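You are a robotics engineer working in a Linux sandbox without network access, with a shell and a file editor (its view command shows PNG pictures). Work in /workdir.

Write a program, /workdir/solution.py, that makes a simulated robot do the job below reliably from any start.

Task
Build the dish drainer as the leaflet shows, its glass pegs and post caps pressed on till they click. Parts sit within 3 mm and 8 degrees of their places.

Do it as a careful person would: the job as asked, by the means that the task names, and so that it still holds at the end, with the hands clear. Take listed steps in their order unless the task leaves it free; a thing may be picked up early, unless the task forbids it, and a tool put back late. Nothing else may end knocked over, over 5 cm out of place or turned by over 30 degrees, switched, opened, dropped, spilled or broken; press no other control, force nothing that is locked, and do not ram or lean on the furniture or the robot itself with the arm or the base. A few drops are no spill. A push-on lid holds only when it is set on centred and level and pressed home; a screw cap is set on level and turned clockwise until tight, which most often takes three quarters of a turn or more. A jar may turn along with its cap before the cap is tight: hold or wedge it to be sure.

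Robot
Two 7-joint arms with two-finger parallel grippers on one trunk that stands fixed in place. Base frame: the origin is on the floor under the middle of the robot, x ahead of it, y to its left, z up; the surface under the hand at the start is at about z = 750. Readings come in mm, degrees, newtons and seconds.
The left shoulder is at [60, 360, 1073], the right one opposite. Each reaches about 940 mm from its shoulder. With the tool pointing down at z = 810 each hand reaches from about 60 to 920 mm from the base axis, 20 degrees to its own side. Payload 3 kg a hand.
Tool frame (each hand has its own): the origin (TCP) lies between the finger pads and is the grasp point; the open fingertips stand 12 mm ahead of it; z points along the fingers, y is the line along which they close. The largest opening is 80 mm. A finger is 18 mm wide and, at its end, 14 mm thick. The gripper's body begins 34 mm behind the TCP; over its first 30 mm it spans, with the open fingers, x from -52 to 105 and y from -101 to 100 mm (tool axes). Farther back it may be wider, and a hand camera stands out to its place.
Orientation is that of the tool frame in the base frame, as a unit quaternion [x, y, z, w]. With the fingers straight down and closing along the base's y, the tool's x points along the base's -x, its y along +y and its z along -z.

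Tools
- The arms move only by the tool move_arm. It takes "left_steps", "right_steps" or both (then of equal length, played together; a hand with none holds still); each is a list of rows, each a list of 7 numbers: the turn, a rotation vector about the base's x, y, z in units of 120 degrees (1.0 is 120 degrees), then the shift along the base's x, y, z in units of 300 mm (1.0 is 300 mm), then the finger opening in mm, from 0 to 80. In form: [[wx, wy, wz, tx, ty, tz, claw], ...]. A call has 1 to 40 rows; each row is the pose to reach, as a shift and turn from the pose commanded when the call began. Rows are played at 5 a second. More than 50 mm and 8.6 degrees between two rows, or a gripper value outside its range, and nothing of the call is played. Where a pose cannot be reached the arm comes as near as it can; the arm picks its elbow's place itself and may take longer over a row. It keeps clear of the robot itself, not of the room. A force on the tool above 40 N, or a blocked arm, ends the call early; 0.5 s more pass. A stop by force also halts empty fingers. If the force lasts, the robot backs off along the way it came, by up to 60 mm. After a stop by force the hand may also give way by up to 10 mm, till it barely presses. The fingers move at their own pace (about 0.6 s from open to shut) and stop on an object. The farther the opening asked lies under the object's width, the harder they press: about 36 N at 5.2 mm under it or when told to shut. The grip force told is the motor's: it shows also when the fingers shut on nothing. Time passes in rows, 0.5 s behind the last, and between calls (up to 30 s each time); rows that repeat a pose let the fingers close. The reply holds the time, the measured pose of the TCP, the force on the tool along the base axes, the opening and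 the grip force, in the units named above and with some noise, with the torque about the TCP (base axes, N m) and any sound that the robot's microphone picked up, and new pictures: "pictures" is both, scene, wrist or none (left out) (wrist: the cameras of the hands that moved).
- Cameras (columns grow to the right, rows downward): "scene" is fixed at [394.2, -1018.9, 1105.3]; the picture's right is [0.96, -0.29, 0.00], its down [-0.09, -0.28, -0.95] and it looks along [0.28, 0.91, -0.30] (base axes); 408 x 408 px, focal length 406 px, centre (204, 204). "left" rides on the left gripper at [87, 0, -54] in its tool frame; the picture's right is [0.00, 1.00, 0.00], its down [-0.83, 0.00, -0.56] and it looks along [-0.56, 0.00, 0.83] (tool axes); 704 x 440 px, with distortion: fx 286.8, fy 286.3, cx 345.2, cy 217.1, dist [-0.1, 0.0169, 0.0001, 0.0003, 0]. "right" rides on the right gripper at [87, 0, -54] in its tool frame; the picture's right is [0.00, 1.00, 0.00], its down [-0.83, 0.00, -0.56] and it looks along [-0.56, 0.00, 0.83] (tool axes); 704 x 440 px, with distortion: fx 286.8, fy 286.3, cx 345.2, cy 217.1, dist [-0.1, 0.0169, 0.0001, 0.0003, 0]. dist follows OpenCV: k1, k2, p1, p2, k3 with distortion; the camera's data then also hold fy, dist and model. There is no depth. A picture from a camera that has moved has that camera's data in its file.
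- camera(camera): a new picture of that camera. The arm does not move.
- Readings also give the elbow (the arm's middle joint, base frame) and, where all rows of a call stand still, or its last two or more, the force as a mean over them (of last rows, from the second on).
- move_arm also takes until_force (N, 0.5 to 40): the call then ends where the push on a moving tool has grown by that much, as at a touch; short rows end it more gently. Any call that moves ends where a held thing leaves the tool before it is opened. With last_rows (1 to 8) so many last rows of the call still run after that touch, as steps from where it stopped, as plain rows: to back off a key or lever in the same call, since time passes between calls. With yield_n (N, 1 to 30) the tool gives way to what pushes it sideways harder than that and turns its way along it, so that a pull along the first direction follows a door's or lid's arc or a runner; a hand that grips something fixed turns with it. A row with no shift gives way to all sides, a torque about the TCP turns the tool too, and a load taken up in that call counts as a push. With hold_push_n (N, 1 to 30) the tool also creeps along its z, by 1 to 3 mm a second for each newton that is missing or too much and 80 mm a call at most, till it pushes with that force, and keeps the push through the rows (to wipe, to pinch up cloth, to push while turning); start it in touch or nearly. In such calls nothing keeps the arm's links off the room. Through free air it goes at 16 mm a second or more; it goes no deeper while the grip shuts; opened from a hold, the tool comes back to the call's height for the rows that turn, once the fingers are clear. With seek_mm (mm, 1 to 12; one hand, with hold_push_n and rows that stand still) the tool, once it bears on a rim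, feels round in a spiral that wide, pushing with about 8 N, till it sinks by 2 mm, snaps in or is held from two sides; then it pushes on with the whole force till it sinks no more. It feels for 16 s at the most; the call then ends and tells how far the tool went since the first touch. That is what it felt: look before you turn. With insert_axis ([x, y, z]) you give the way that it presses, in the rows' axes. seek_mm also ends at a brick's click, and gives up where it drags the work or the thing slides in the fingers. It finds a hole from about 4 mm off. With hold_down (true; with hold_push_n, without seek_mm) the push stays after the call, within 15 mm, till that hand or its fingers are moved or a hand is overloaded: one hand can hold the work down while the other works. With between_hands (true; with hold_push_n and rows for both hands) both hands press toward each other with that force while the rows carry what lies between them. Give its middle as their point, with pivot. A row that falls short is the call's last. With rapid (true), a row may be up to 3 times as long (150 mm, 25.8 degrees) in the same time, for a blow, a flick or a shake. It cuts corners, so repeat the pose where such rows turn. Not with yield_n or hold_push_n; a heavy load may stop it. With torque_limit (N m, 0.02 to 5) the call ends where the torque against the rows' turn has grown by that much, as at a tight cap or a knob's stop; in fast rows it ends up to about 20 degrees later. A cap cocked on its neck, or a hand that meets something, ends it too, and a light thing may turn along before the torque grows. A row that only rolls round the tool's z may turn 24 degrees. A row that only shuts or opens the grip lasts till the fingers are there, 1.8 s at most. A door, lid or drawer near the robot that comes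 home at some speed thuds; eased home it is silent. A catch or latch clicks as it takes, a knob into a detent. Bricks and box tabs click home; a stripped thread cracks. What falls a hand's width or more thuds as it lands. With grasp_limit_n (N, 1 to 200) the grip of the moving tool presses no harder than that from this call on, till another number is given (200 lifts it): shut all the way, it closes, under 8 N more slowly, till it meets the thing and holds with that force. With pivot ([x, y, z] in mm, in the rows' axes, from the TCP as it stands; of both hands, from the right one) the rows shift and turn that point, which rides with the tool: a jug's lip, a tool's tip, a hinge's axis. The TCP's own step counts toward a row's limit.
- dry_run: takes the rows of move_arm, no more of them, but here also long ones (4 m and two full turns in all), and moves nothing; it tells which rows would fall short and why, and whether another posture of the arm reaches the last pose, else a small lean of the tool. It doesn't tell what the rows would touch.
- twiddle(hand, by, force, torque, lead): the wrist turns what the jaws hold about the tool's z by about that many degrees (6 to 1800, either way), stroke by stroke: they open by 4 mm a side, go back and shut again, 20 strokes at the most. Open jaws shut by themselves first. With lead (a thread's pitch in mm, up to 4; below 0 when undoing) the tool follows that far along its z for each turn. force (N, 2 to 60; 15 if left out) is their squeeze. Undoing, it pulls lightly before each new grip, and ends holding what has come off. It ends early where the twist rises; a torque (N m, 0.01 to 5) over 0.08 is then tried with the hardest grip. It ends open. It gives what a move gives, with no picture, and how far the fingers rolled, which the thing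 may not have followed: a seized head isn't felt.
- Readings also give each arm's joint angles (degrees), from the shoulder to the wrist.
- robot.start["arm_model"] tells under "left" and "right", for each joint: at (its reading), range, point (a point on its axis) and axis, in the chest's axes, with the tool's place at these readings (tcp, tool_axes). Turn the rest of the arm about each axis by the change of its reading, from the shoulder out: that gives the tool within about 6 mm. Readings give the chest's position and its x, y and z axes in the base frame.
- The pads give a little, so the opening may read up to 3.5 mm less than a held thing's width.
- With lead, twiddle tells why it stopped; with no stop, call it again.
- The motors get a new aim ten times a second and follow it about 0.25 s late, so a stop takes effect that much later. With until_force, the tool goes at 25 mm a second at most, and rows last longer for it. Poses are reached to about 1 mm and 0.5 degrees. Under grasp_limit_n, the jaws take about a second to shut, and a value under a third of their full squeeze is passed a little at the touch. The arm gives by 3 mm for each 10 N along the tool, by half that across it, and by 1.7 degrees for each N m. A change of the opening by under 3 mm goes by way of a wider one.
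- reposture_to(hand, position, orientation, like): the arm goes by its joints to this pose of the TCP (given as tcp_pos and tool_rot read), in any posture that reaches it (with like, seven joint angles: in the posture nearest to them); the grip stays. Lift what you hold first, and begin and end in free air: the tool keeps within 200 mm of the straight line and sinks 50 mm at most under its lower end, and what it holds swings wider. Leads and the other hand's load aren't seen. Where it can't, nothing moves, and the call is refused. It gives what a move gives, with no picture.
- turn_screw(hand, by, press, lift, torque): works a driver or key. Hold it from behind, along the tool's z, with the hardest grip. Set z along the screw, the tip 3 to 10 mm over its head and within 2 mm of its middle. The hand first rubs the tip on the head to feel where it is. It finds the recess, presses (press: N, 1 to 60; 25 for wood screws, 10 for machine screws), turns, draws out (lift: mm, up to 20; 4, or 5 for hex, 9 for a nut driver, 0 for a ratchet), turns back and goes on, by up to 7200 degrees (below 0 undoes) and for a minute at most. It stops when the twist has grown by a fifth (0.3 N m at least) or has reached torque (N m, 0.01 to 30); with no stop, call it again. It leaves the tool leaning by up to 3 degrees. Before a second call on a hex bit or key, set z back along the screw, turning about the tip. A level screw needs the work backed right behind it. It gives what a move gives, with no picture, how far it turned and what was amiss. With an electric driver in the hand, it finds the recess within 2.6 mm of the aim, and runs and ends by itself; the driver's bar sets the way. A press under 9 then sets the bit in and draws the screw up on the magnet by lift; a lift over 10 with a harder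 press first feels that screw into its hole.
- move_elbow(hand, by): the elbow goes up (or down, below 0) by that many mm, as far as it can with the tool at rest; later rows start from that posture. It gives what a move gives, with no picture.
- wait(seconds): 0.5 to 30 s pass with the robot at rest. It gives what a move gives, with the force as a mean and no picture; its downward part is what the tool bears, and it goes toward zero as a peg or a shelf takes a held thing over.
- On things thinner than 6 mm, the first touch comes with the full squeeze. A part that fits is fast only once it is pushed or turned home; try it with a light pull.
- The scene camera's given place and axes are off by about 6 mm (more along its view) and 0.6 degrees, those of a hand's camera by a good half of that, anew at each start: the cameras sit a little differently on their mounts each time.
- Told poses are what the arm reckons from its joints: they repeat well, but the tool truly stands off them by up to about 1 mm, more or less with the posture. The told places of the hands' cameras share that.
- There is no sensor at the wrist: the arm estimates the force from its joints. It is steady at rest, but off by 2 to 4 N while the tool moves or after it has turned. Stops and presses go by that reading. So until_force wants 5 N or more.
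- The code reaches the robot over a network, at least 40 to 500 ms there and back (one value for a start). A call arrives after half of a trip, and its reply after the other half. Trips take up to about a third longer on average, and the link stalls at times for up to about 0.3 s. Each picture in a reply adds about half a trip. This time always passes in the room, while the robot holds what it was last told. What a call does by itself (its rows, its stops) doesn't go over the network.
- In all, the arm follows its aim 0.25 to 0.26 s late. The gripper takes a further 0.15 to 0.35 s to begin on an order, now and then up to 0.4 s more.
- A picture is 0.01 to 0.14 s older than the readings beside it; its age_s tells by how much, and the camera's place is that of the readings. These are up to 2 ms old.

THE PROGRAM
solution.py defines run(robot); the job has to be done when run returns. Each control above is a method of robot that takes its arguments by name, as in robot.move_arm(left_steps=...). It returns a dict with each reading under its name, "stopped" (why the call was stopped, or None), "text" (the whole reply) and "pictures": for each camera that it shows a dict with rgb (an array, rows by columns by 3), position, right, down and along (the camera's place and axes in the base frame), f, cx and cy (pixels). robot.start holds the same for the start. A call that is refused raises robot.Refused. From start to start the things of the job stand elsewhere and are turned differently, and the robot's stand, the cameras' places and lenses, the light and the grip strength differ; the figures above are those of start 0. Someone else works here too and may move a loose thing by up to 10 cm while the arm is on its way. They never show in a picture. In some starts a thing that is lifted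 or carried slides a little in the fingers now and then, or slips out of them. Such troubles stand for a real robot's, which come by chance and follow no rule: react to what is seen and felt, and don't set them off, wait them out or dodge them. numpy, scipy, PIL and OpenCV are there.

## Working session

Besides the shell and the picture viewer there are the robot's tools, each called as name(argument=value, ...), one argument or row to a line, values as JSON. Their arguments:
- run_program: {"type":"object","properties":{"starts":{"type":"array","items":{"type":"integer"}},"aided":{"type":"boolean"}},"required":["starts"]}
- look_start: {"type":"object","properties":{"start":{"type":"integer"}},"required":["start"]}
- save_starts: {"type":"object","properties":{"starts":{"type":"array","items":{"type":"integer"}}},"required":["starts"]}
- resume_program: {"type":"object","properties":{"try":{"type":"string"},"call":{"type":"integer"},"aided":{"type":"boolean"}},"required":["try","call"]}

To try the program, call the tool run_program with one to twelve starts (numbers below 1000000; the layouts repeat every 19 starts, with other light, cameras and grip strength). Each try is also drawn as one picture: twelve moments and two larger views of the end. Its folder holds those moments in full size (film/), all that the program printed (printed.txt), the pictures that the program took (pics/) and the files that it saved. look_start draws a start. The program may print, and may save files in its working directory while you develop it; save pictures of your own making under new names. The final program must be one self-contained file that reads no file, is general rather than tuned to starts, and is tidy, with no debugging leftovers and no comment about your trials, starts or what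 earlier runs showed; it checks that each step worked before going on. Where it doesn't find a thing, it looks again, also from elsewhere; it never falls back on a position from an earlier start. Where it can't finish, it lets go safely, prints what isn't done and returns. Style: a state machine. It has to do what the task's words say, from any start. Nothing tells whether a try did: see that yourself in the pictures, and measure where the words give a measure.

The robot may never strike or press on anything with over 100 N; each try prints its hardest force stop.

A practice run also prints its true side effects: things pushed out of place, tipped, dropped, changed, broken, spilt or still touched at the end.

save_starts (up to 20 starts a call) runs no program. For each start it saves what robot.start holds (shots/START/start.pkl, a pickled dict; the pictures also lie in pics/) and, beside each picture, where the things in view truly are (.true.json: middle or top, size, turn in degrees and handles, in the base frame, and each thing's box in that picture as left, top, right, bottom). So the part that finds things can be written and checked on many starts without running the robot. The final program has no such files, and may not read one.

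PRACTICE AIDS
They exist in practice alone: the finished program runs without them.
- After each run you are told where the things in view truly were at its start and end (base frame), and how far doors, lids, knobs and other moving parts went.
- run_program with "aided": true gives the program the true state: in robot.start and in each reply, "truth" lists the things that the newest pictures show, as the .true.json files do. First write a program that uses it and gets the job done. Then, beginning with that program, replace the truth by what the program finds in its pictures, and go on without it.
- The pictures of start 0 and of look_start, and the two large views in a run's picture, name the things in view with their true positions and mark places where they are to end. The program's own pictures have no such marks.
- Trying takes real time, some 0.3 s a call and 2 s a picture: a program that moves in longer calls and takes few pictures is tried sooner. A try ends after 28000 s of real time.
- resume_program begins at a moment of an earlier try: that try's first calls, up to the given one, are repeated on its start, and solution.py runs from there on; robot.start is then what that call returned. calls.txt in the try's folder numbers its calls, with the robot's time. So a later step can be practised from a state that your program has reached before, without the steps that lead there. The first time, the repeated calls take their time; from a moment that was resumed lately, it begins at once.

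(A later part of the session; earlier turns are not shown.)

```bash
cd /workdir && wc -l src/*.py dev/*.py && cat mk.sh && ls runs 2>/dev/null | tail -20; ls
```

```text
    97 src/a_geometry.py
   169 src/b_shapes.py
   236 src/c_models.py
   391 src/d_vision.py
   315 src/e_scene.py
   199 src/f_arm.py
   292 src/g_plan.py
   421 src/h_job.py
    13 dev/det.py
     4 dev/ed.py
    81 dev/exp1.py
    54 dev/exp2.py
    62 dev/hook.py
    47 dev/id_3.py
    58 dev/id_4.py
    68 dev/id_5.py
    33 dev/id_base.py
    36 dev/id_base2.py
    85 dev/ident.py
    21 dev/idl.py
    36 dev/lib0.py
    17 dev/mont.py
    74 dev/off.py
    18 dev/ortho.py
    17 dev/plan.py
    12 dev/show.py
    13 dev/sum.py
    66 dev/survey.py
     7 dev/t.py
    15 dev/tab.py
    11 dev/tr.py
  2968 total
#!/bin/bash
cd /workdir; if [ "$1" = final ]; then cat src/*.py > solution.py; else cat src/*.py dev/hook.py > solution.py; fi; python -m py_compile solution.py
013_start0
013_start1
013_start11
013_start12
013_start2
013_start3
013_start4
013_start5
013_start6
013_start8
014_start0
014_start10
014_start11
014_start13
014_start15
014_start18
014_start2
014_start3
014_start4
014_start7
__pycache__
build.py
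dev
mk.sh
pics
runs
shots
solution.py
src
start0
view
```

```bash
cd /workdir && cat src/a_geometry.py src/b_shapes.py src/c_models.py
```

```text
import copy
import itertools
from dataclasses import dataclass, replace
from enum import Enum, auto
from functools import cached_property

import cv2
import numpy as np
from scipy import ndimage
from scipy.optimize import linear_sum_assignment
from scipy.spatial.transform import Rotation

# ---------------------------------------------------------------- poses (4 x 4, mm, degrees)

UP = np.array([0.0, 0.0, 1.0])


def dot(u, v):
    return np.einsum("...i,...i", u, v)


def norm(v):
    return np.sqrt(dot(v, v))


def unit(v):
    return v / (norm(v)[..., None] + 1e-12)


def turn(vector):
    return Rotation.from_rotvec(vector, degrees=True).as_matrix()


def turn_of(matrix):
    return Rotation.from_matrix(matrix).as_rotvec(degrees=True)


def pose(position=(0, 0, 0), rotation=np.eye(3)):
    result = np.eye(4)
    result[:3, :3], result[:3, 3] = rotation, position
    return result


def flat(x, y, z, yaw=0.0):
    return pose((x, y, z), turn((0, 0, yaw)))


def inverse(a):
    return pose(-a[:3, :3].T @ a[:3, 3], a[:3, :3].T)


def apply(a, points):
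    return np.asarray(points, float) @ a[:3, :3].T + a[:3, 3]


def apply_each(poses, points):
    return points @ np.swapaxes(poses[..., :3, :3], -1, -2) + poses[..., None, :3, 3]


def shifted(a, by):
    return pose(a[:3, 3] + by, a[:3, :3])


def nudged(a, six):
    """The pose shifted and turned, in its own axes."""
    return a @ pose(six[:3], turn(six[3:]))


def nudges(sixes):
    steps = np.tile(np.eye(4), (len(sixes), 1, 1))
    steps[:, :3, :3], steps[:, :3, 3] = turn(sixes[:, 3:]), sixes[:, :3]
    return steps


def offset(a, b):
    """The six numbers that nudge a to b."""
    step = inverse(a) @ b
    return np.r_[step[:3, 3], turn_of(step[:3, :3])]


def distance(a, b):
    return norm(a[:3, 3] - b[:3, 3])


def heading(a):
    return np.degrees(np.arctan2(a[1, 0], a[0, 0]))


def angle(u, v):
    return np.degrees(np.arccos(np.clip(unit(u) @ unit(v), -1, 1)))


def swing(u, v):
    """The shortest rotation that takes direction u to direction v."""
    return turn(unit(np.cross(u, v) + [1e-9, 0, 0]) * angle(u, v))


# ---------------------------------------------------------------- shapes

# How the face beside an edge differs from what is seen beyond it, as weights on log red, green, blue.
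ANY = (0.0, 0.0, 0.0)
BRIGHTER = (0.58, 0.58, 0.58)
DARKER = (-0.58, -0.58, -0.58)
GREENER = (-1.6, 1.6, 0.0)
PALER = (0.0, 0.3, 1.2)
BLUER = (-1.6, 0.0, 1.6)


@dataclass
class Solid:
    """A box, or an upright cylinder."""
    centre: np.ndarray
    half: np.ndarray
    is_round: bool = False

    def crossing(self, points, ways, grow):
        """How far along their ways the points enter and leave the solid, grown by so many mm."""
        start, half, ways = points - self.centre, self.half + grow, ways + 1e-9
        first, second = (-half - start) / ways, (half - start) / ways
        enter, leave = np.minimum(first, second).max(-1), np.maximum(first, second).min(-1)
        if self.is_round:
            start, ways = start[..., :2], ways[..., :2]
            square = dot(ways, ways)
            middle = -dot(start, ways) / square
            chord = np.sqrt(np.maximum(middle ** 2 - (dot(start, start) - half[0] ** 2) / square, 0))
            enter, leave = np.maximum(enter, middle - chord), np.minimum(leave, middle + chord)
        return enter, leave

    def skin(self, spacing):
        """Points spread over the surface."""
        axes = [np.linspace(-1, 1, int(2 * half / spacing) + 2 + self.is_round) for half in self.half]
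        grid = np.stack(np.meshgrid(*axes), -1).reshape(-1, 3)
        grid = grid[np.abs(grid).max(1) == 1]
        if self.is_round:
            grid[:, :2] = unit(grid[:, :2]) * np.abs(grid[:, :2]).max(1, keepdims=True)
        return self.centre + grid * self.half


class Shape:
    """A rigid body as edges that a camera sees and as solids that hide things or stand in the way.

    An edge sample holds a point, a tangent with its face on the left, that face's normal, the normal of the face
    that must be turned away for the edge to count (zero: it always counts), a colour cue and, on a rod, a radius.
    """

    def __init__(self, spacing=4.0):
        self.spacing = spacing
        self.edges = np.zeros((0, 16))
        self.solids = []

    def _add(self, points, tangents, face, beyond, cue, radii=0.0):
        rows = np.zeros((len(points), 16))
        for k, column in enumerate((points, unit(tangents), face, beyond, cue)):
            rows[:, 3 * k:3 * k + 3] = column
        rows[:, 15] = radii
        self.edges = np.vstack([self.edges, rows])

    def _steps(self, length, least=1):
        count = max(least, int(round(length / self.spacing)))
        return (np.arange(count) + 0.5) / count

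    def line(self, a, b, cue, face=0.0, beyond=0.0, radii=(0.0, 0.0)):
        along = np.subtract(b, a)
        steps = self._steps(norm(along))
        self._add(a + steps[:, None] * along, along, face, beyond, cue, np.interp(steps, (0, 1), radii))

    def rod(self, a, b, cue, radius_a, radius_b):
        self.line(a, b, cue, radii=(radius_a, radius_b))
        self.line(b, a, cue, radii=(radius_b, radius_a))

    def ring(self, centre, radius, cue, way=1, face=(0, 1), beyond=(0, 0)):
        """A level circle, its face inside (way 1) or outside (way -1); normals as (outward, upward)."""
        angles = 2 * np.pi * self._steps(2 * np.pi * radius, 16)
        out = np.c_[np.cos(angles), np.sin(angles), 0 * angles]
        self._add(centre + radius * out, way * np.cross(UP, out), face[0] * out + face[1] * UP,
                  beyond[0] * out + beyond[1] * UP, cue)

    def rectangle(self, centre, half_x, half_y, cue, way=1):
        corners = centre + np.array([[1, 1, 0], [-1, 1, 0], [-1, -1, 0], [1, -1, 0]])[::way] * [half_x, half_y, 0]
        for k in range(4):
            self.line(corners[k - 1], corners[k], cue, UP)

    def block_outline(self, centre, half, cue):
        faces = np.vstack([np.eye(3), -np.eye(3)])
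        for face, beyond in itertools.product(faces, faces):
            if face @ beyond == 0:
                middle, along = centre + (face + beyond) * half, np.cross(face, beyond) * half
                self.line(middle - along, middle + along, cue, face, beyond)

    def lathe_outline(self, profile, cue):
        """The outline of a convex body of revolution, from (radius, height) pairs going up."""
        profile = np.array(profile, float)
        normals = [(0, -1), *unit(np.diff(profile, axis=0)[:, ::-1] * [1, -1]), (0, 1)]
        for (radius, z), below, above in zip(profile, normals, normals[1:]):
            self.ring((0, 0, z), radius, cue, 1, above, below)
            self.ring((0, 0, z), radius, cue, -1, below, above)
        for (radius_a, a), (radius_b, b) in zip(profile, profile[1:]):
            if b - a > 4 * abs(radius_a - radius_b):
                self.rod((0, 0, a), (0, 0, b), cue, radius_a, radius_b)

    def box(self, x, y, low, high, half_x, half_y):
        self.solids.append(Solid(np.array([x, y, (low + high) / 2]), np.array([half_x, half_y, (high - low) / 2])))

    def cylinder(self, x, y, low, high, radius):
        self.box(x, y, low, high, radius, radius)
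        self.solids[-1].is_round = True

    def join(self, other, at):
        """Take in another shape, turned by whole quarters about z."""
        edges = other.edges.copy()
        edges[:, :12] = (edges[:, :12].reshape(-1, 3) @ at[:3, :3].T).reshape(-1, 12)
        edges[:, :3] += at[:3, 3]
        self.edges = np.vstack([self.edges, edges])
        self.solids += [Solid(apply(at, s.centre), np.abs(at[:3, :3]) @ s.half, s.is_round) for s in other.solids]

    def outline(self, eye):
        """Edge points, tangents and which of them face an eye, all in the shape's own frame."""
        points, tangents, face, beyond, _, radii = np.hsplit(self.edges, range(3, 16, 3))
        toward = eye - points
        facing = (dot(toward, face) >= 0) & (dot(toward, beyond) <= 0)
        if not radii.any():
            return np.broadcast_to(points, toward.shape), tangents, facing
        toward = toward - tangents * dot(toward, tangents)[..., None]
        span = norm(toward)[..., None] + 1e-9
        share, toward = np.minimum(radii / span, 1), toward / span
        points = points + radii * (share * toward + np.sqrt(1 - share ** 2) * np.cross(tangents, toward))
        return points, tangents, facing & (share[..., 0] < 0.7)

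    def hides(self, points, eye, grow):
        """Which of the points lie behind a solid, grown by so many mm."""
        hidden = np.zeros(len(points), bool)
        for solid in self.solids:
            enter, leave = solid.crossing(points, eye - points, grow)
            hidden |= np.minimum(leave, 1) > np.maximum(enter, 0)
        return hidden

    def holds(self, points, grow):
        """Which of the points lie in a solid, grown by so many mm."""
        crossings = [solid.crossing(points, UP, grow) for solid in self.solids]
        return np.any([(enter < 0) & (leave > 0) for enter, leave in crossings], 0)

    def skin(self, spacing):
        return np.concatenate([solid.skin(spacing) for solid in self.solids])

    @cached_property
    def sketch(self):
        """The same shape with fewer edge samples."""
        shape = Shape()
        shape.edges = self.edges[::len(self.edges) // 110 + 1]
        return shape

    @cached_property
    def plain(self):
        """The same shape without colour cues, for any background."""
        shape = Shape()
        shape.join(self, np.eye(4))
        shape.edges[:, 12:15] = ANY
        return shape

    @cached_property
    def bounds(self):
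        """Centre and radius of a ball round the solids."""
        points = self.skin(1000)
        return (points.min(0) + points.max(0)) / 2, norm(np.ptp(points, axis=0)) / 2


# ---------------------------------------------------------------- the kit and the gripper

TABLE = 750.0
PLATE = 8.0                     # thickness of the trays
FLOOR = 10.0                    # thickness of the base's floor
SHOULDER = FLOOR + 85.0         # height at which the posts carry the rails
SOCKETS = [(132, 76), (132, -76), (-132, -76), (-132, 76)]
SLOTS = [-94, -61, -28, 5, 38]
STUDS = [(71.9, -40.7), (105.9, -40.7)]
CUP_SEAT = (88.0, 25.9)


def base_shape():
    shape = Shape(7)
    shape.block_outline((0, 0, 10.4), (149.8, 94.8, 7.4), GREENER)
    shape.box(0, 0, 0, FLOOR, 149, 94)
    for side in (-1, 1):
        shape.box(side * 148.3, 0, 0, 17.8, 1.5, 94.8)
        shape.box(0, side * 93.3, 0, 17.8, 149.8, 1.5)
    for x, y in SOCKETS:
        shape.ring((x, y, 31.2), 12.5, BRIGHTER)
        shape.ring((x, y, 29.8), 8.1, BRIGHTER, -1)
        shape.cylinder(x, y, 0, 29.8, 12.5)
    for x in SLOTS:
        shape.rectangle((x, 0, 23.65), 7.5, 54.9, BRIGHTER)
        shape.rectangle((x, 0, 21.55), 3.2, 50.5, BRIGHTER, -1)
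        shape.box(x, 0, 0, 21.55, 7.5, 54.9)
    for x, y in STUDS:
        shape.ring((x, y, 21.2), 3.2, BRIGHTER)
    shape.ring((*CUP_SEAT, 21.15), 28.55, BRIGHTER)
    shape.ring((*CUP_SEAT, 19.2), 24.6, BRIGHTER, -1)
    return shape


def hoop_shape():
    shape = Shape(5)
    shape.block_outline((0, 0, 9.5), (49.8, 3, 9.5), PALER)
    arch = [(43.5, 0, 22), (39.9, 0, 46), (37, 0, 58), (30, 0, 66.3), (23, 0, 69), (12, 0, 69.8)]
    arch += [(-x, y, z) for x, y, z in arch[::-1]]
    for a, b in zip(arch, arch[1:]):
        shape.rod(a, b, PALER, 3.1, 3.1)
    shape.box(0, 0, 0, 19, 49.8, 3)
    shape.box(0, 0, 19, 68, 9.5, 2.8)
    shape.box(0, 0, 68, 71.5, 24, 2)
    for side in (-1, 1):
        shape.box(side * 40.2, 0, 36, 52, 0.8, 1.5)
        shape.box(side * 33.5, 0, 61, 63, 1, 1.5)
    return shape


def post_shape():
    shape = Shape(4)
    shape.rod((0, 0, 3), (0, 0, 81), ANY, 7.8, 7.8)
    shape.rod((0, 0, 88), (0, 0, 114), ANY, 4.4, 4.4)
    shape.ring((0, 0, 1), 7.7, ANY, -1, (1, 0), (0, -1))
    shape.ring((0, 0, 84.3), 8, BRIGHTER)
    shape.ring((0, 0, 116.3), 4.5, BRIGHTER)
    shape.cylinder(0, 0, 1, 84.3, 7.8)
    shape.cylinder(0, 0, 84.3, 116.3, 4.4)
    return shape


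def peg_shape():
    shape = Shape(3)
    shape.lathe_outline([(7.4, 1), (6.36, 71.9), (3.95, 79.3)], GREENER)
    shape.cylinder(0, 0, 1, 72, 6.4)
    shape.cylinder(0, 0, 72, 79.3, 4)
    return shape


def cap_shape():
    shape = Shape(2)
    shape.lathe_outline([(10.3, 0.3), (10.35, 14), (7.5, 17.2)], GREENER)
    shape.ring((0, 0, 17.2), 7.5, ANY)
    shape.ring((0, 0, 0), 5, DARKER, -1, (0, -1))
    shape.cylinder(0, 0, 0.2, 14, 10.3)
    shape.cylinder(0, 0, 14, 17.2, 7.5)
    return shape


def cup_shape():
    shape = Shape(4)
    shape.rod((0, 0, 1.5), (0, 0, 88), ANY, 24, 27.7)
    shape.spacing = 8
    shape.lathe_outline([(24, 1.5), (27.7, 88)], ANY)
    shape.ring((0, 0, 88), 24.1, BRIGHTER, -1)
    for low, high, radius in ((1.5, 30, 24), (30, 60, 25.2), (60, 80, 26.5), (80, 88, 27.4)):
        shape.cylinder(0, 0, low, high, radius)
    return shape


def rail_shape(hole, cue):
    shape = Shape(7)
    shape.block_outline((0, 0, 5.8), (hole + 13, 11.1, 5.8), cue)
    for side in (-1, 1):
        shape.ring((side * hole, 0, 11.4), 4.9, DARKER)
        shape.line((side * hole, side * 10.8, 11.5), (-side * hole, side * 10.8, 11.5), ANY, (0, side, -0.25))
    shape.box(0, 0, 0, 11.4, hole + 13, 11)
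    return shape


def tray_shape(half_x, half_y, holders=()):
    shape = Shape(10)
    shape.block_outline((0, 0, PLATE / 2), (half_x, half_y, PLATE / 2), BLUER)
    shape.box(0, 0, 0, PLATE, half_x, half_y)
    for x, y, height, holder_x, holder_y in holders:
        shape.box(x, y, 0, PLATE + height, holder_x, holder_y)
    return shape


def leaflet_shape():
    """The sheet, from the middle of its foot up along x."""
    shape = Shape(10)
    shape.rectangle((148, 0, 0), 148, 210, PALER)
    shape.box(148, 0, -2, 0, 148, 210)
    return shape


def fingertip_marks(opening):
    """The edges of the black pads and their white backs, in the tool frame."""
    shape = Shape(1.5)
    for a, b, cue in (((9.08, 8.97, 7), (9.08, 8.97, -6), BRIGHTER), ((9.08, 14.03, -6), (9.08, 14.03, 7), BRIGHTER),
                      ((7, 7.05, -6.48), (-6, 7.05, -6.48), BRIGHTER), ((9.08, 13, 9.63), (9.08, 9.5, 9.63), BRIGHTER),
                      ((9.08, 7, 9.32), (9.08, 2, 9.32), DARKER), ((-6.52, 2, -6.48), (-6.52, 7, -6.48), DARKER)):
        ends = np.add([a, b], (0, opening / 2, 0))
        shape.line(*ends, cue)
        shape.line(*(ends[::-1] * [1, -1, 1]), cue)
    return shape


def finger_shape(opening):
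    shape = Shape()
    for side in (-1, 1):
        shape.box(0, side * (opening / 2 + 7), 9.6, 12, 6.5, 7)
        shape.box(0, side * (opening / 2 + 7), -9, 9.6, 9, 7)
        shape.box(0, side * (opening / 2 + 13), -20, -8, 10, 8)
        shape.box(0, side * (opening / 2 + 16), -38, -20, 11, 12)
    return shape


def hand_shape():
    """The palm, the camera with its bracket, and the wrist."""
    shape = Shape()
    shape.box(0, 0, -70, -36, 21, 101)
    shape.box(0, 0, -125, -70, 30, 108)
    shape.box(-36, 0, -95, -50, 16, 40)
    shape.box(89, 0, -76, -38, 17, 18)
    shape.box(50, 0, -110, -64, 25, 8)
    shape.box(0, 0, -155, -108, 36, 90)
    shape.cylinder(0, 0, -260, -108, 48)
    return shape


UPRIGHT, LYING, INVERTED = (pose(rotation=turn((roll, 0, 0))) for roll in (0, 90, 180))


@dataclass(eq=False)
class Kind:
    """A sort of part. Its frame has the origin under its middle and z up."""
    name: str
    shape: Shape
    colour: str
    size: tuple         # along x, y and z
    postures: tuple     # how it can come to rest
    depth: float        # how far it travels in or on its mate
    clicks: bool = False

    @property
    def is_round(self):
        return self.size[0] == self.size[1]

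    @property
    def middle(self):
        return pose((0, 0, self.size[2] / 2))

    @cached_property
    def hull(self):
        """The room that it takes up."""
        shape = Shape()
        if self.is_round:
            shape.cylinder(0, 0, 0, self.size[2], self.size[0] / 2)
        else:
            shape.box(0, 0, 0, self.size[2], self.size[0] / 2, self.size[1] / 2)
        return shape

    def resting(self, posture, x, y, level, yaw):
        """Its pose when it rests with its middle over a spot."""
        return flat(x, y, level + self.extent(posture)[2] / 2, yaw) @ posture @ inverse(self.middle)

    def slack(self, propped):
        """How far a rough pose may be off, with x along its length."""
        if self.size[0] > 150:
            return 4, 4, 5, 12 * propped, 3, 2
        return 5, 5, 5, 10 * propped, 15 * propped, 15

    def extent(self, posture):
        return np.abs(posture[:3, :3]) @ self.size


HOOP = Kind("plate hoop", hoop_shape(), "cream", (100, 6, 73), (UPRIGHT, LYING), 14)
PEG = Kind("glass peg", peg_shape(), "teal", (15, 15, 80), (UPRIGHT, LYING), 13, clicks=True)
CUP = Kind("cutlery cup", cup_shape(), "cream", (54, 54, 88), (UPRIGHT, LYING, INVERTED), 12)
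POST = Kind("corner post", post_shape(), "steel", (16, 16, 119), (UPRIGHT, LYING), 22)
LONG_RAIL = Kind("long rail", rail_shape(132, GREENER), "green", (290, 22, 12), (UPRIGHT, LYING), 34)
SHORT_RAIL = Kind("short rail", rail_shape(76, PALER), "cream", (178, 22, 12), (UPRIGHT, LYING), 22)
CAP = Kind("post cap", cap_shape(), "teal", (21, 21, 17), (UPRIGHT, LYING, INVERTED), 10, clicks=True)

HAND = hand_shape()
BASE = base_shape()
LEAFLET = leaflet_shape()
LEAFLET_LEAN = pose(rotation=turn((0, -60, 0)))

# The steps of the leaflet in their order, with the places in the base's frame.
STEPS = [
    (HOOP, [flat(x, 0, FLOOR, 90) for x in SLOTS]),
    (PEG, [flat(x, y, FLOOR) for x, y in STUDS]),
    (CUP, [flat(*CUP_SEAT, FLOOR)]),
    (POST, [flat(x, y, FLOOR) for x, y in SOCKETS]),
    (LONG_RAIL, [flat(0, y, SHOULDER) for y in (-76, 76)]),
    (SHORT_RAIL, [flat(x, 0, SHOULDER + 12, 90) for x in (-132, 132)]),
    (CAP, [flat(x, y, SHOULDER + 24) for x, y in SOCKETS]),
]
KINDS = [kind for kind, _ in STEPS]
RAILS = (LONG_RAIL, SHORT_RAIL)
FRAME = (POST, *RAILS)

# How the upright parts come packed, in the tray's frame.
PACKED = {HOOP: [flat(45 * k - 127.8, -40.4, PLATE, 90) for k in range(5)],
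          POST: [flat(52 * k - 129.8, 65.8, PLATE) for k in range(4)],
          PEG: [flat(52 * k + 78.2, 65.8, PLATE) for k in range(2)]}
TRAY = tray_shape(159, 104, [(*at[:2, 3], 12, 7, 54) for at in PACKED[HOOP]]
                  + [(*at[:2, 3], 12, 10, 10) for at in PACKED[POST]])
RAIL_TRAY = tray_shape(159, 104, [(x, y, 10, 7, 15) for x in (-80, 80) for y in (30, 82)]
                       + [(x, y, 10, 7, 16) for x in (-110, -10) for y in (-81, -29)])
```

```bash
cd /workdir && cat src/d_vision.py
```

```text
# ---------------------------------------------------------------- pictures

# Bounds of log(red / green) and log(blue / green), counted from the table's wood.
COLOURS = {
    "wood": ((-0.08, 0.10), (-0.13, 0.075)),
    "green": ((-0.52, -0.235), (0.0, 0.235)),
    "teal": ((-9.0, -0.52), (0.08, 0.42)),
    "cream": ((-0.20, -0.04), (0.07, 0.245)),
    "grey": ((-0.26, -0.09), (0.20, 0.42)),
    "steel": ((-0.45, 0.05), (0.0, 0.45)),
    "blue": ((-2.0, -0.1), (0.46, 3.0)),
    "yellow": ((-0.1, 3.0), (-3.0, -0.2)),
}
VIEW_ERROR = (0.35, 0.35, 0.3, 0.04, 0.04, 0.04)
ARM_ERROR = (1.5, 1.5, 1.5, 0.2, 0.2, 0.2)
FIXED = (0, 0, 0, 0, 0, 0)
IN_HAND = 125                   # what is nearer to a camera than this lies between its fingers


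def sample(image, pixels, how=cv2.INTER_LINEAR):
    """The image at any array of pixel places."""
    count = pixels.size // 2
    grid = np.zeros((count // 1024 + 1, 1024, 2), np.float32)
    grid.reshape(-1, 2)[:count] = pixels.reshape(-1, 2)
    values = cv2.remap(image, grid, None, how, borderMode=cv2.BORDER_REPLICATE)
    return values.reshape(-1, *image.shape[2:])[:count].reshape(*pixels.shape[:-1], *image.shape[2:])


class Camera:
    """What is known of one hand's camera: its place on the tool and how it renders the table's wood."""
    NOMINAL = pose((86.7, 0, -53.6), turn((0, -34.2, 0)) @ turn((0, 0, 90)))

    def __init__(self):
        self.mount = self.NOMINAL
        self.wood = np.zeros(2)


class View:
    """One picture of a hand camera, with the pose of the tool that took it and the bodies of the other hand."""

    def __init__(self, camera, picture, tool, opening, screens=()):
        self.camera, self.tool, self.screens = camera, tool, screens
        self.gripper = finger_shape(opening)
        self.gripper.solids.append(HAND.solids[0])
        self.focal = np.array([picture["f"], picture.get("fy", picture["f"])])
        self.centre = np.array([picture["cx"], picture["cy"]]) - 0.5
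        self.distortion = picture.get("dist", np.zeros(5))
        rgb = np.asarray(picture["rgb"], np.float32)
        self.size = np.array(rgb.shape[1::-1])
        self.tone = np.log(cv2.GaussianBlur(rgb, (0, 0), 0.6) / np.float32(np.percentile(rgb, 90) + 1) + 0.3)
        smooth = np.log(cv2.GaussianBlur(rgb, (0, 0), 1.1) + 4)
        self.chroma = smooth[..., ::2] - smooth[..., 1:2]
        self._colours, self._clear = {}, None

    @property
    def eye(self):
        return self.tool @ self.camera.mount

    def colour(self, name):
        """How well each pixel matches a material, from 0 to 1."""
        if name not in self._colours:
            low, high = np.array(COLOURS[name]).T + self.camera.wood
            inside = np.minimum(self.chroma - low, high - self.chroma).min(-1)
            self._colours[name] = np.clip(0.5 + inside / 0.05, 0, 1).astype(np.float32)
        return self._colours[name]

    def project(self, points):
        """Pixels of points in the camera's frame, and which of them fall in the picture."""
        depth = np.maximum(points[..., 2], 1)
        x, y = points[..., 0] / depth, points[..., 1] / depth
        k1, k2, p1, p2, k3 = self.distortion
        r = np.minimum(x * x + y * y, 4)
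        scale = 1 + r * (k1 + r * (k2 + r * k3))
        u = (x * (scale + 2 * p1 * y + 2 * p2 * x) + p2 * r) * self.focal[0] + self.centre[0]
        v = (y * (scale + 2 * p1 * y + 2 * p2 * x) + p1 * r) * self.focal[1] + self.centre[1]
        inside = (u > 5) & (v > 5) & (u < self.size[0] - 6) & (v < self.size[1] - 6)
        return np.stack([u, v], -1), inside & (depth > 20) & (r < 4)

    def clear(self, pixels):
        """Which pixels the hand's own fingers leave free."""
        if self._clear is None:
            grid = np.mgrid[:self.size[1]:4, :self.size[0]:4][::-1].transpose(1, 2, 0)
            rays = cv2.undistortPoints(((grid - self.centre) / self.focal).reshape(-1, 1, 2), np.eye(3),
                                       np.array(self.distortion))[:, 0]
            far = apply(self.camera.mount, 400 * np.c_[rays, np.ones(len(rays))])
            hidden = self.gripper.hides(far, self.camera.mount[:3, 3], 1.0)
            self._clear = 1 - hidden.reshape(grid.shape[:2]).astype(np.float32)
        return sample(self._clear, pixels / 4) > 0.9

    def sees(self, points, screens):
        return unscreened(self.eye[:3, 3], points, [*screens, *self.screens])

    def edges(self, at, points, tangents):
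        """Pixels, outward normals and visibility of edge samples of a body posed in the camera's frame."""
        pixels, inside = self.project(apply_each(at, points))
        along = unit(self.project(apply_each(at, points + 0.5 * tangents))[0] - pixels)
        return pixels, along[..., ::-1] * [-1, 1], inside

    def find_edges(self, pixels, normals, cues, reach):
        """For each sample the way along its normal to the likeliest edge, and that edge's strength."""
        steps = np.arange(-reach - 1, reach + 1.01, 0.5)
        line = pixels[:, None] + steps[:, None] * normals[:, None]
        aside = 1.2 * (normals[:, ::-1] * [-1, 1])[:, None]
        profile = sum(sample(self.tone, line + k * aside, cv2.INTER_CUBIC) for k in (-1, 0, 1)) / 3
        slope = contrast(profile[:, :-2] - profile[:, 2:], cues[:, None])
        before, here, after, steps = slope[:, :-2], slope[:, 1:-1], slope[:, 2:], steps[2:-2]
        merit = ((here >= before) & (here > after) & (here > 0.02)) * np.sqrt(here)
        merit = merit * np.exp(-0.5 * (steps / (0.6 * reach)) ** 2)
        best = np.arange(len(pixels)), merit.argmax(1)
        bend = np.minimum(before[best] - 2 * here[best] + after[best], -1e-6)
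        way = steps[best[1]] + np.clip(0.25 * (before[best] - after[best]) / bend, -0.5, 0.5)
        return way, here[best] * (merit[best] > 0)


def contrast(difference, cues):
    signed = np.maximum(dot(difference, cues), 0)
    return np.where(cues.any(-1), signed, norm(difference))


def unscreened(eye, points, screens):
    """Which points no body, given as (shape, pose), hides from an eye."""
    free, rays = np.ones(len(points), bool), unit(points - eye)
    for shape, at in screens:
        centre, radius = shape.bounds
        near = free & (norm(np.cross(rays, apply(at, centre) - eye)) < radius)
        if near.any():
            back = inverse(at)
            free[near] = ~shape.hides(apply(back, points[near] - 3 * rays[near]), apply(back, eye), 1.0)
    return free


def best_views(views, point, count=4):
    """The nearest views that have a point in the picture."""
    showing = [view for view in views if view.project(apply(inverse(view.eye), point))[1]]
    return sorted(showing, key=lambda view: norm(view.eye[:3, 3] - point))[:count]


# ---------------------------------------------------------------- fitting shapes to pictures

class Estimate:
    """A pose with its expected errors (mm and degrees, in its own axes); a zero holds that freedom fixed."""

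    def __init__(self, at, spread=FIXED, pivot=np.eye(4)):
        self.prior, self.back = at @ pivot, inverse(pivot)
        self.spread = np.array(spread, float)
        self.free = np.flatnonzero(self.spread)
        self.change, self.at = np.zeros(6), at

    def set(self, change):
        self.change, self.at = change, nudged(self.prior, change) @ self.back


class Sighting:
    """A body in a view. After adjust, count samples were in sight and hits of them lay on an edge."""

    def __init__(self, view, shape, body, screens=(), tool=None, mount=None):
        self.view, self.shape, self.body = view, shape, body
        self.tool = tool or Estimate(view.tool, VIEW_ERROR)
        self.mount = mount or Estimate(view.camera.mount)
        self.count = self.hits = 0
        points = shape.outline(inverse(self.placed())[:3, 3])[0]
        self.open = view.sees(apply(body.at, points), screens)
        if body is not tool:
            self.open &= ~view.gripper.hides(apply(inverse(view.tool) @ body.at, points), view.camera.mount[:3, 3], -0.4)

    def placed(self):
        return inverse(self.tool.at @ self.mount.at) @ self.body.at

    def equations(self, reach, columns):
        """Weighted rows that tie the free numbers to the edges found within so many pixels."""
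        at = self.placed()
        eye = inverse(at)[:3, 3]
        points, tangents, facing = self.shape.outline(eye)
        pixels, normals, inside = self.view.edges(at, points, tangents)
        seen = self.open & facing & inside & ~self.shape.hides(points, eye, -0.4)
        seen &= self.view.clear(pixels) | (norm(points - eye) < IN_HAND)
        points, pixels, normals = points[seen], pixels[seen], normals[seen]
        way, strength = self.view.find_edges(pixels, normals, self.shape.edges[seen, 12:15], reach)
        on_edge = np.abs(way) < np.maximum(0.9, 0.65 * self.view.focal[0] / norm(points - eye))
        self.count, self.hits = len(way), np.sum(on_edge * np.minimum(strength / 0.04, 1))
        scale = max(0.6, reach / 2.5)
        weight = np.sqrt(np.minimum(strength / 0.08, 1)) / (1 + (way / scale) ** 2) / (1.5 * scale)
        rows = np.zeros((len(way), len(columns)))
        for estimate in {self.body, self.tool, self.mount}:
            change = estimate.change
            for k in estimate.free:
                estimate.set(change + 0.01 * np.eye(6)[k])
                moved = self.view.project(apply(self.placed(), points))[0] - pixels
                rows[:, columns[estimate, k]] = dot(moved, normals) / 0.01
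            estimate.set(change)
        return rows * weight[:, None], way * weight


def adjust(sightings, reaches=(6, 5, 4, 3, 2, 2, 2)):
    """Move all estimates together until the shapes' edges lie on those of the pictures."""
    estimates = list(dict.fromkeys(e for s in sightings for e in (s.body, s.tool, s.mount)))
    columns = {key: n for n, key in enumerate((e, k) for e in estimates for k in e.free)}
    stiffness = np.array([e.spread[k] ** -2 for e, k in columns])
    for reach in reaches:
        matrix, vector = np.diag(stiffness), -stiffness * [e.change[k] for e, k in columns]
        for sighting in sightings:
            rows, way = sighting.equations(reach, columns)
            matrix, vector = matrix + rows.T @ rows, vector + rows.T @ way
        sightings = [s for s in sightings if s.count]
        step = np.linalg.solve(matrix, vector)
        for e in estimates:
            e.set(e.change + [step[columns[e, k]] if e.spread[k] else 0 for k in range(6)])


def agreement(sightings):
    """The share of the edge samples in sight that the pictures bear out."""
    return sum(s.hits for s in sightings) / (sum(s.count for s in sightings) + 4)


def fit(shape, at, spread, views, screens=(), pivot=np.eye(4), reaches=(6, 5, 4, 3, 2, 2, 2)):
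    body = Estimate(at, spread, pivot)
    sightings = [Sighting(view, shape, body, screens) for view in views]
    adjust(sightings, reaches)
    return body.at, agreement(sightings)


def fit_closely(shape, at, spread, views, screens, pivot):
    """A fit that is led by the colour cues, and ends on whatever edges are there."""
    body = Estimate(at, spread, pivot)
    adjust([Sighting(view, shape, body, screens) for view in views], (5, 4, 3))
    sightings = [Sighting(view, shape.plain, body, screens) for view in views]
    adjust(sightings, (2, 2))
    return body.at, agreement(sightings)


def rate(shape, colour, poses, views, reach, screens=()):
    """For many poses at once, how well colour and contrast bear out the shape's edges, from 0 to 1."""
    poses = np.asarray(poses)
    total, count = np.zeros(len(poses)), np.zeros(len(poses))
    for view in views:
        at = inverse(view.eye) @ poses
        if not view.project(apply(at[0], shape.edges[:, :3]))[1].any():
            continue
        eyes = -np.einsum("nji,nj->ni", at[:, :3, :3], at[:, :3, 3])
        points, tangents, facing = shape.outline(eyes[:, None])
        pixels, normals, seen = view.edges(at, points, tangents)
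        seen &= facing & view.sees(apply(poses[0], points[0]), screens)
        inner, outer = pixels - reach * normals, pixels + reach * normals
        step = sample(view.tone, inner) - sample(view.tone, outer)
        merit = np.tanh(contrast(step, shape.edges[:, 12:15]) / 0.2)
        if colour:
            seen &= view.clear(pixels) | (norm(points - eyes[:, None]) < IN_HAND)
            merit = np.maximum(merit, np.tanh(norm(step) / 0.2) * (1 - sample(view.colour(colour), outer)))
            merit *= np.maximum(sample(view.colour(colour), inner), shape.edges[:, 13] < 0)
        total, count = total + np.sum(merit * seen, 1), count + seen.sum(1)
    return total / (np.maximum(count, 0.8 * count[0]) + 0.1 * len(shape.edges))


def search(shape, colour, at, spread, views, screens=(), pivot=np.eye(4)):
    """The best rated pose round about a rough one, by ever narrower draws."""
    random, spread = np.random.default_rng(0), np.array(spread, float)
    for scale, reach in ((1, 4), (0.7, 4), (0.45, 3), (0.25, 2.5), (0.12, 2)):
        draws = random.normal(size=(25 * np.count_nonzero(spread), 6)) * spread * scale
        draws[0] = 0
        poses = at @ pivot @ nudges(draws) @ inverse(pivot)
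        at = poses[rate(shape.sketch, colour, poses, views, reach, screens).argmax()]
    return at


def calibrate_on_fingers(camera, views):
    """Place a camera on its tool from where the open fingertips show, and note its colour of the wood."""
    marks = fingertip_marks(80)
    shifts = np.mgrid[-9:9.1:1.2, -7:7.1:1.0, -10:10.1:1.0].reshape(3, -1).T
    poses = np.tile(np.eye(4), (len(shifts), 1, 1))
    poses[:, :3, 3] = shifts
    merit = sum(rate(marks, None, view.tool @ poses, [view], 3) for view in views[:3])
    mount = Estimate(shifted(camera.mount, -shifts[merit.argmax()]), (2, 2, 2, 0.2, 0.2, 0.2))
    adjust(finger_sightings(views, mount))
    camera.mount = mount.at
    chroma = np.concatenate([view.chroma[:280:4, ::4].reshape(-1, 2) for view in views])
    warmth = chroma[:, 0] - chroma[:, 1]
    camera.wood = np.median(chroma[warmth > np.percentile(warmth, 70)], 0)


def calibrate_on_base(base, views):
    """Refine the cameras' places until all views agree on the base; gives the base's pose."""
    body, sightings = Estimate(base, (5, 5, 0.3, 0, 0, 2)), []
    mounts = {view.camera: Estimate(view.camera.mount, (2, 2, 2, 0.3, 0.3, 0.3)) for view in views}
    for view in views:
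        mount = mounts[view.camera]
        sightings += [Sighting(view, BASE, body, mount=mount), *finger_sightings([view], mount)]
    adjust(sightings)
    for camera, mount in mounts.items():
        camera.mount = mount.at
    return body.at


def finger_sightings(views, mount):
    tool = Estimate(np.eye(4))
    return [Sighting(view, fingertip_marks(80), tool, (), tool, mount) for view in views]


# ---------------------------------------------------------------- maps of the table

CELL = 2.5
MAP_X, MAP_Y = np.mgrid[200:1080:CELL, -720:820:CELL]


def colour_map(views, colour, height, screens=()):
    """How well each spot of a level plane shows a material, over the views that see it (NaN: none does)."""
    points = np.dstack([MAP_X, MAP_Y, 0 * MAP_X + height])
    total, weight = 0, 0
    for view in views:
        local = apply(inverse(view.eye), points)
        pixels, seen = view.project(local)
        seen[seen] = view.sees(points[seen], screens)
        trust = (seen & view.clear(pixels)) * (300 / norm(local)) ** 4
        total, weight = total + trust * sample(view.colour(colour), pixels), weight + trust
    return np.where(weight > 0.02, total / (weight + 1e-9), np.nan).astype(np.float32)


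def patches(chart, length, width, count, yaws):
    """The best places (x, y, yaw) for a rectangle that the map fills and whose surroundings it leaves empty."""
    chart, border = np.nan_to_num(chart), 10
    reach = np.ceil((np.hypot(length, width) / 2 + border) / CELL) * CELL
    x, y = np.mgrid[-reach:reach + 1:CELL, -reach:reach + 1:CELL]
    best, best_yaw = np.full(chart.shape, -1, np.float32), np.zeros(chart.shape)
    for yaw in yaws:
        cos, sin = np.cos(np.radians(yaw)), np.sin(np.radians(yaw))
        out = np.maximum(np.abs(x * cos + y * sin) - length / 2, np.abs(y * cos - x * sin) - width / 2)
        inside, around = out <= 0, (out > 2) & (out < border)
        merit = cv2.filter2D(chart, -1, inside / inside.sum() - 0.7 * around / around.sum(),
                             borderType=cv2.BORDER_CONSTANT)
        best_yaw[merit > best] = yaw
        best = np.maximum(best, merit)
    found = []
    while len(found) < count and best.max() > 0.15:
        cell = np.unravel_index(best.argmax(), best.shape)
        found.append((MAP_X[cell], MAP_Y[cell], best_yaw[cell]))
        local = apply(inverse(flat(*found[-1][:2], 0, found[-1][2])), np.dstack([MAP_X, MAP_Y, 0 * MAP_X]))
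        best[(np.abs(local[..., 0]) < 0.6 * length + 5) & (np.abs(local[..., 1]) < 0.6 * width + 5)] = -1
    return found


class Cloud:
    """How well each point in the space round a spot shows a material that no known body accounts for."""
    STEP = 4.0

    def __init__(self, views, colour, spot, known, floor):
        self.origin = np.array([spot[0] - 180, spot[1] - 180, TABLE - self.STEP])
        points = self.origin + self.STEP * np.moveaxis(np.mgrid[:91, :91, :40], 0, -1)
        total, count = 0, 0
        for view in views:
            match = view.colour(colour).copy()
            for shape, at in known:
                for solid in shape.solids:
                    corners, inside = view.project(apply(inverse(view.eye) @ at, solid.skin(20)))
                    if inside.any():
                        cv2.fillConvexPoly(match, cv2.convexHull(corners.round().astype(np.int32)), 0.4)
            pixels, seen = view.project(apply(inverse(view.eye), points))
            seen &= view.clear(pixels)
            total, count = total + seen * sample(cv2.dilate(match, np.ones((3, 3))), pixels), count + seen
        merit = (total / np.maximum(count, 3)) ** 2 - (points[..., 2] < floor.height(points, [0])[0] - self.STEP)
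        self.merit = np.pad(merit[1:-1, 1:-1, 1:-1], 1, constant_values=-1)

    def rate(self, poses, points):
        cells = np.round((apply_each(poses, points) - self.origin) / self.STEP).astype(int)
        return self.merit.take(np.ravel_multi_index(np.moveaxis(cells, -1, 0), self.merit.shape, "clip")).mean(-1)

    def poses(self, shape, count):
        """Unlike poses, turned any way, in which a shape lies best within the cloud."""
        random, points = np.random.default_rng(0), shape.skin(8)
        points = points[random.permutation(len(points))[:60]]
        odds = np.maximum(self.merit.ravel(), 1e-3) ** 4
        cells = np.transpose(np.unravel_index(random.choice(odds.size, 60000, p=odds / odds.sum()), self.merit.shape))
        poses = nudges(np.c_[self.origin + self.STEP * cells, turn_of(Rotation.random(len(cells), 0).as_matrix())])
        poses[:, :3, 3] = apply_each(poses, -random.choice(points, (len(poses), 1)))[:, 0]
        poses = poses[np.argsort(-self.rate(poses, points[:30]))[:150]]
        for scale in (1, 0.7, 0.5, 0.35, 0.25):
            steps = nudges(np.vstack([np.zeros(6), random.normal(size=(60, 6)) * (5, 5, 5, 10, 10, 10) * scale]))
            tries = poses[:, None] @ (pose(points.mean(0)) @ steps @ pose(-points.mean(0)))
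            poses = tries[np.arange(len(poses)), self.rate(tries, points).argmax(1)]
        poses, found = poses[np.argsort(-self.rate(poses, points))], []
        while len(poses) and len(found) < count:
            found.append(poses[0])
            poses = poses[norm(apply_each(poses - poses[0], points)).mean(1) > 0.3 * shape.bounds[1]]
        return found


def footprint(shape, at, margin):
    """The cells of the map under a body."""
    cells = np.round((apply(at, shape.skin(30))[:, 1::-1] - (MAP_Y[0, 0], MAP_X[0, 0])) / CELL).astype(np.int32)
    outside = cv2.fillConvexPoly(np.ones(MAP_X.shape, np.uint8), cv2.convexHull(cells), 0)
    return cv2.distanceTransform(outside, cv2.DIST_L2, 3) * CELL <= margin
```

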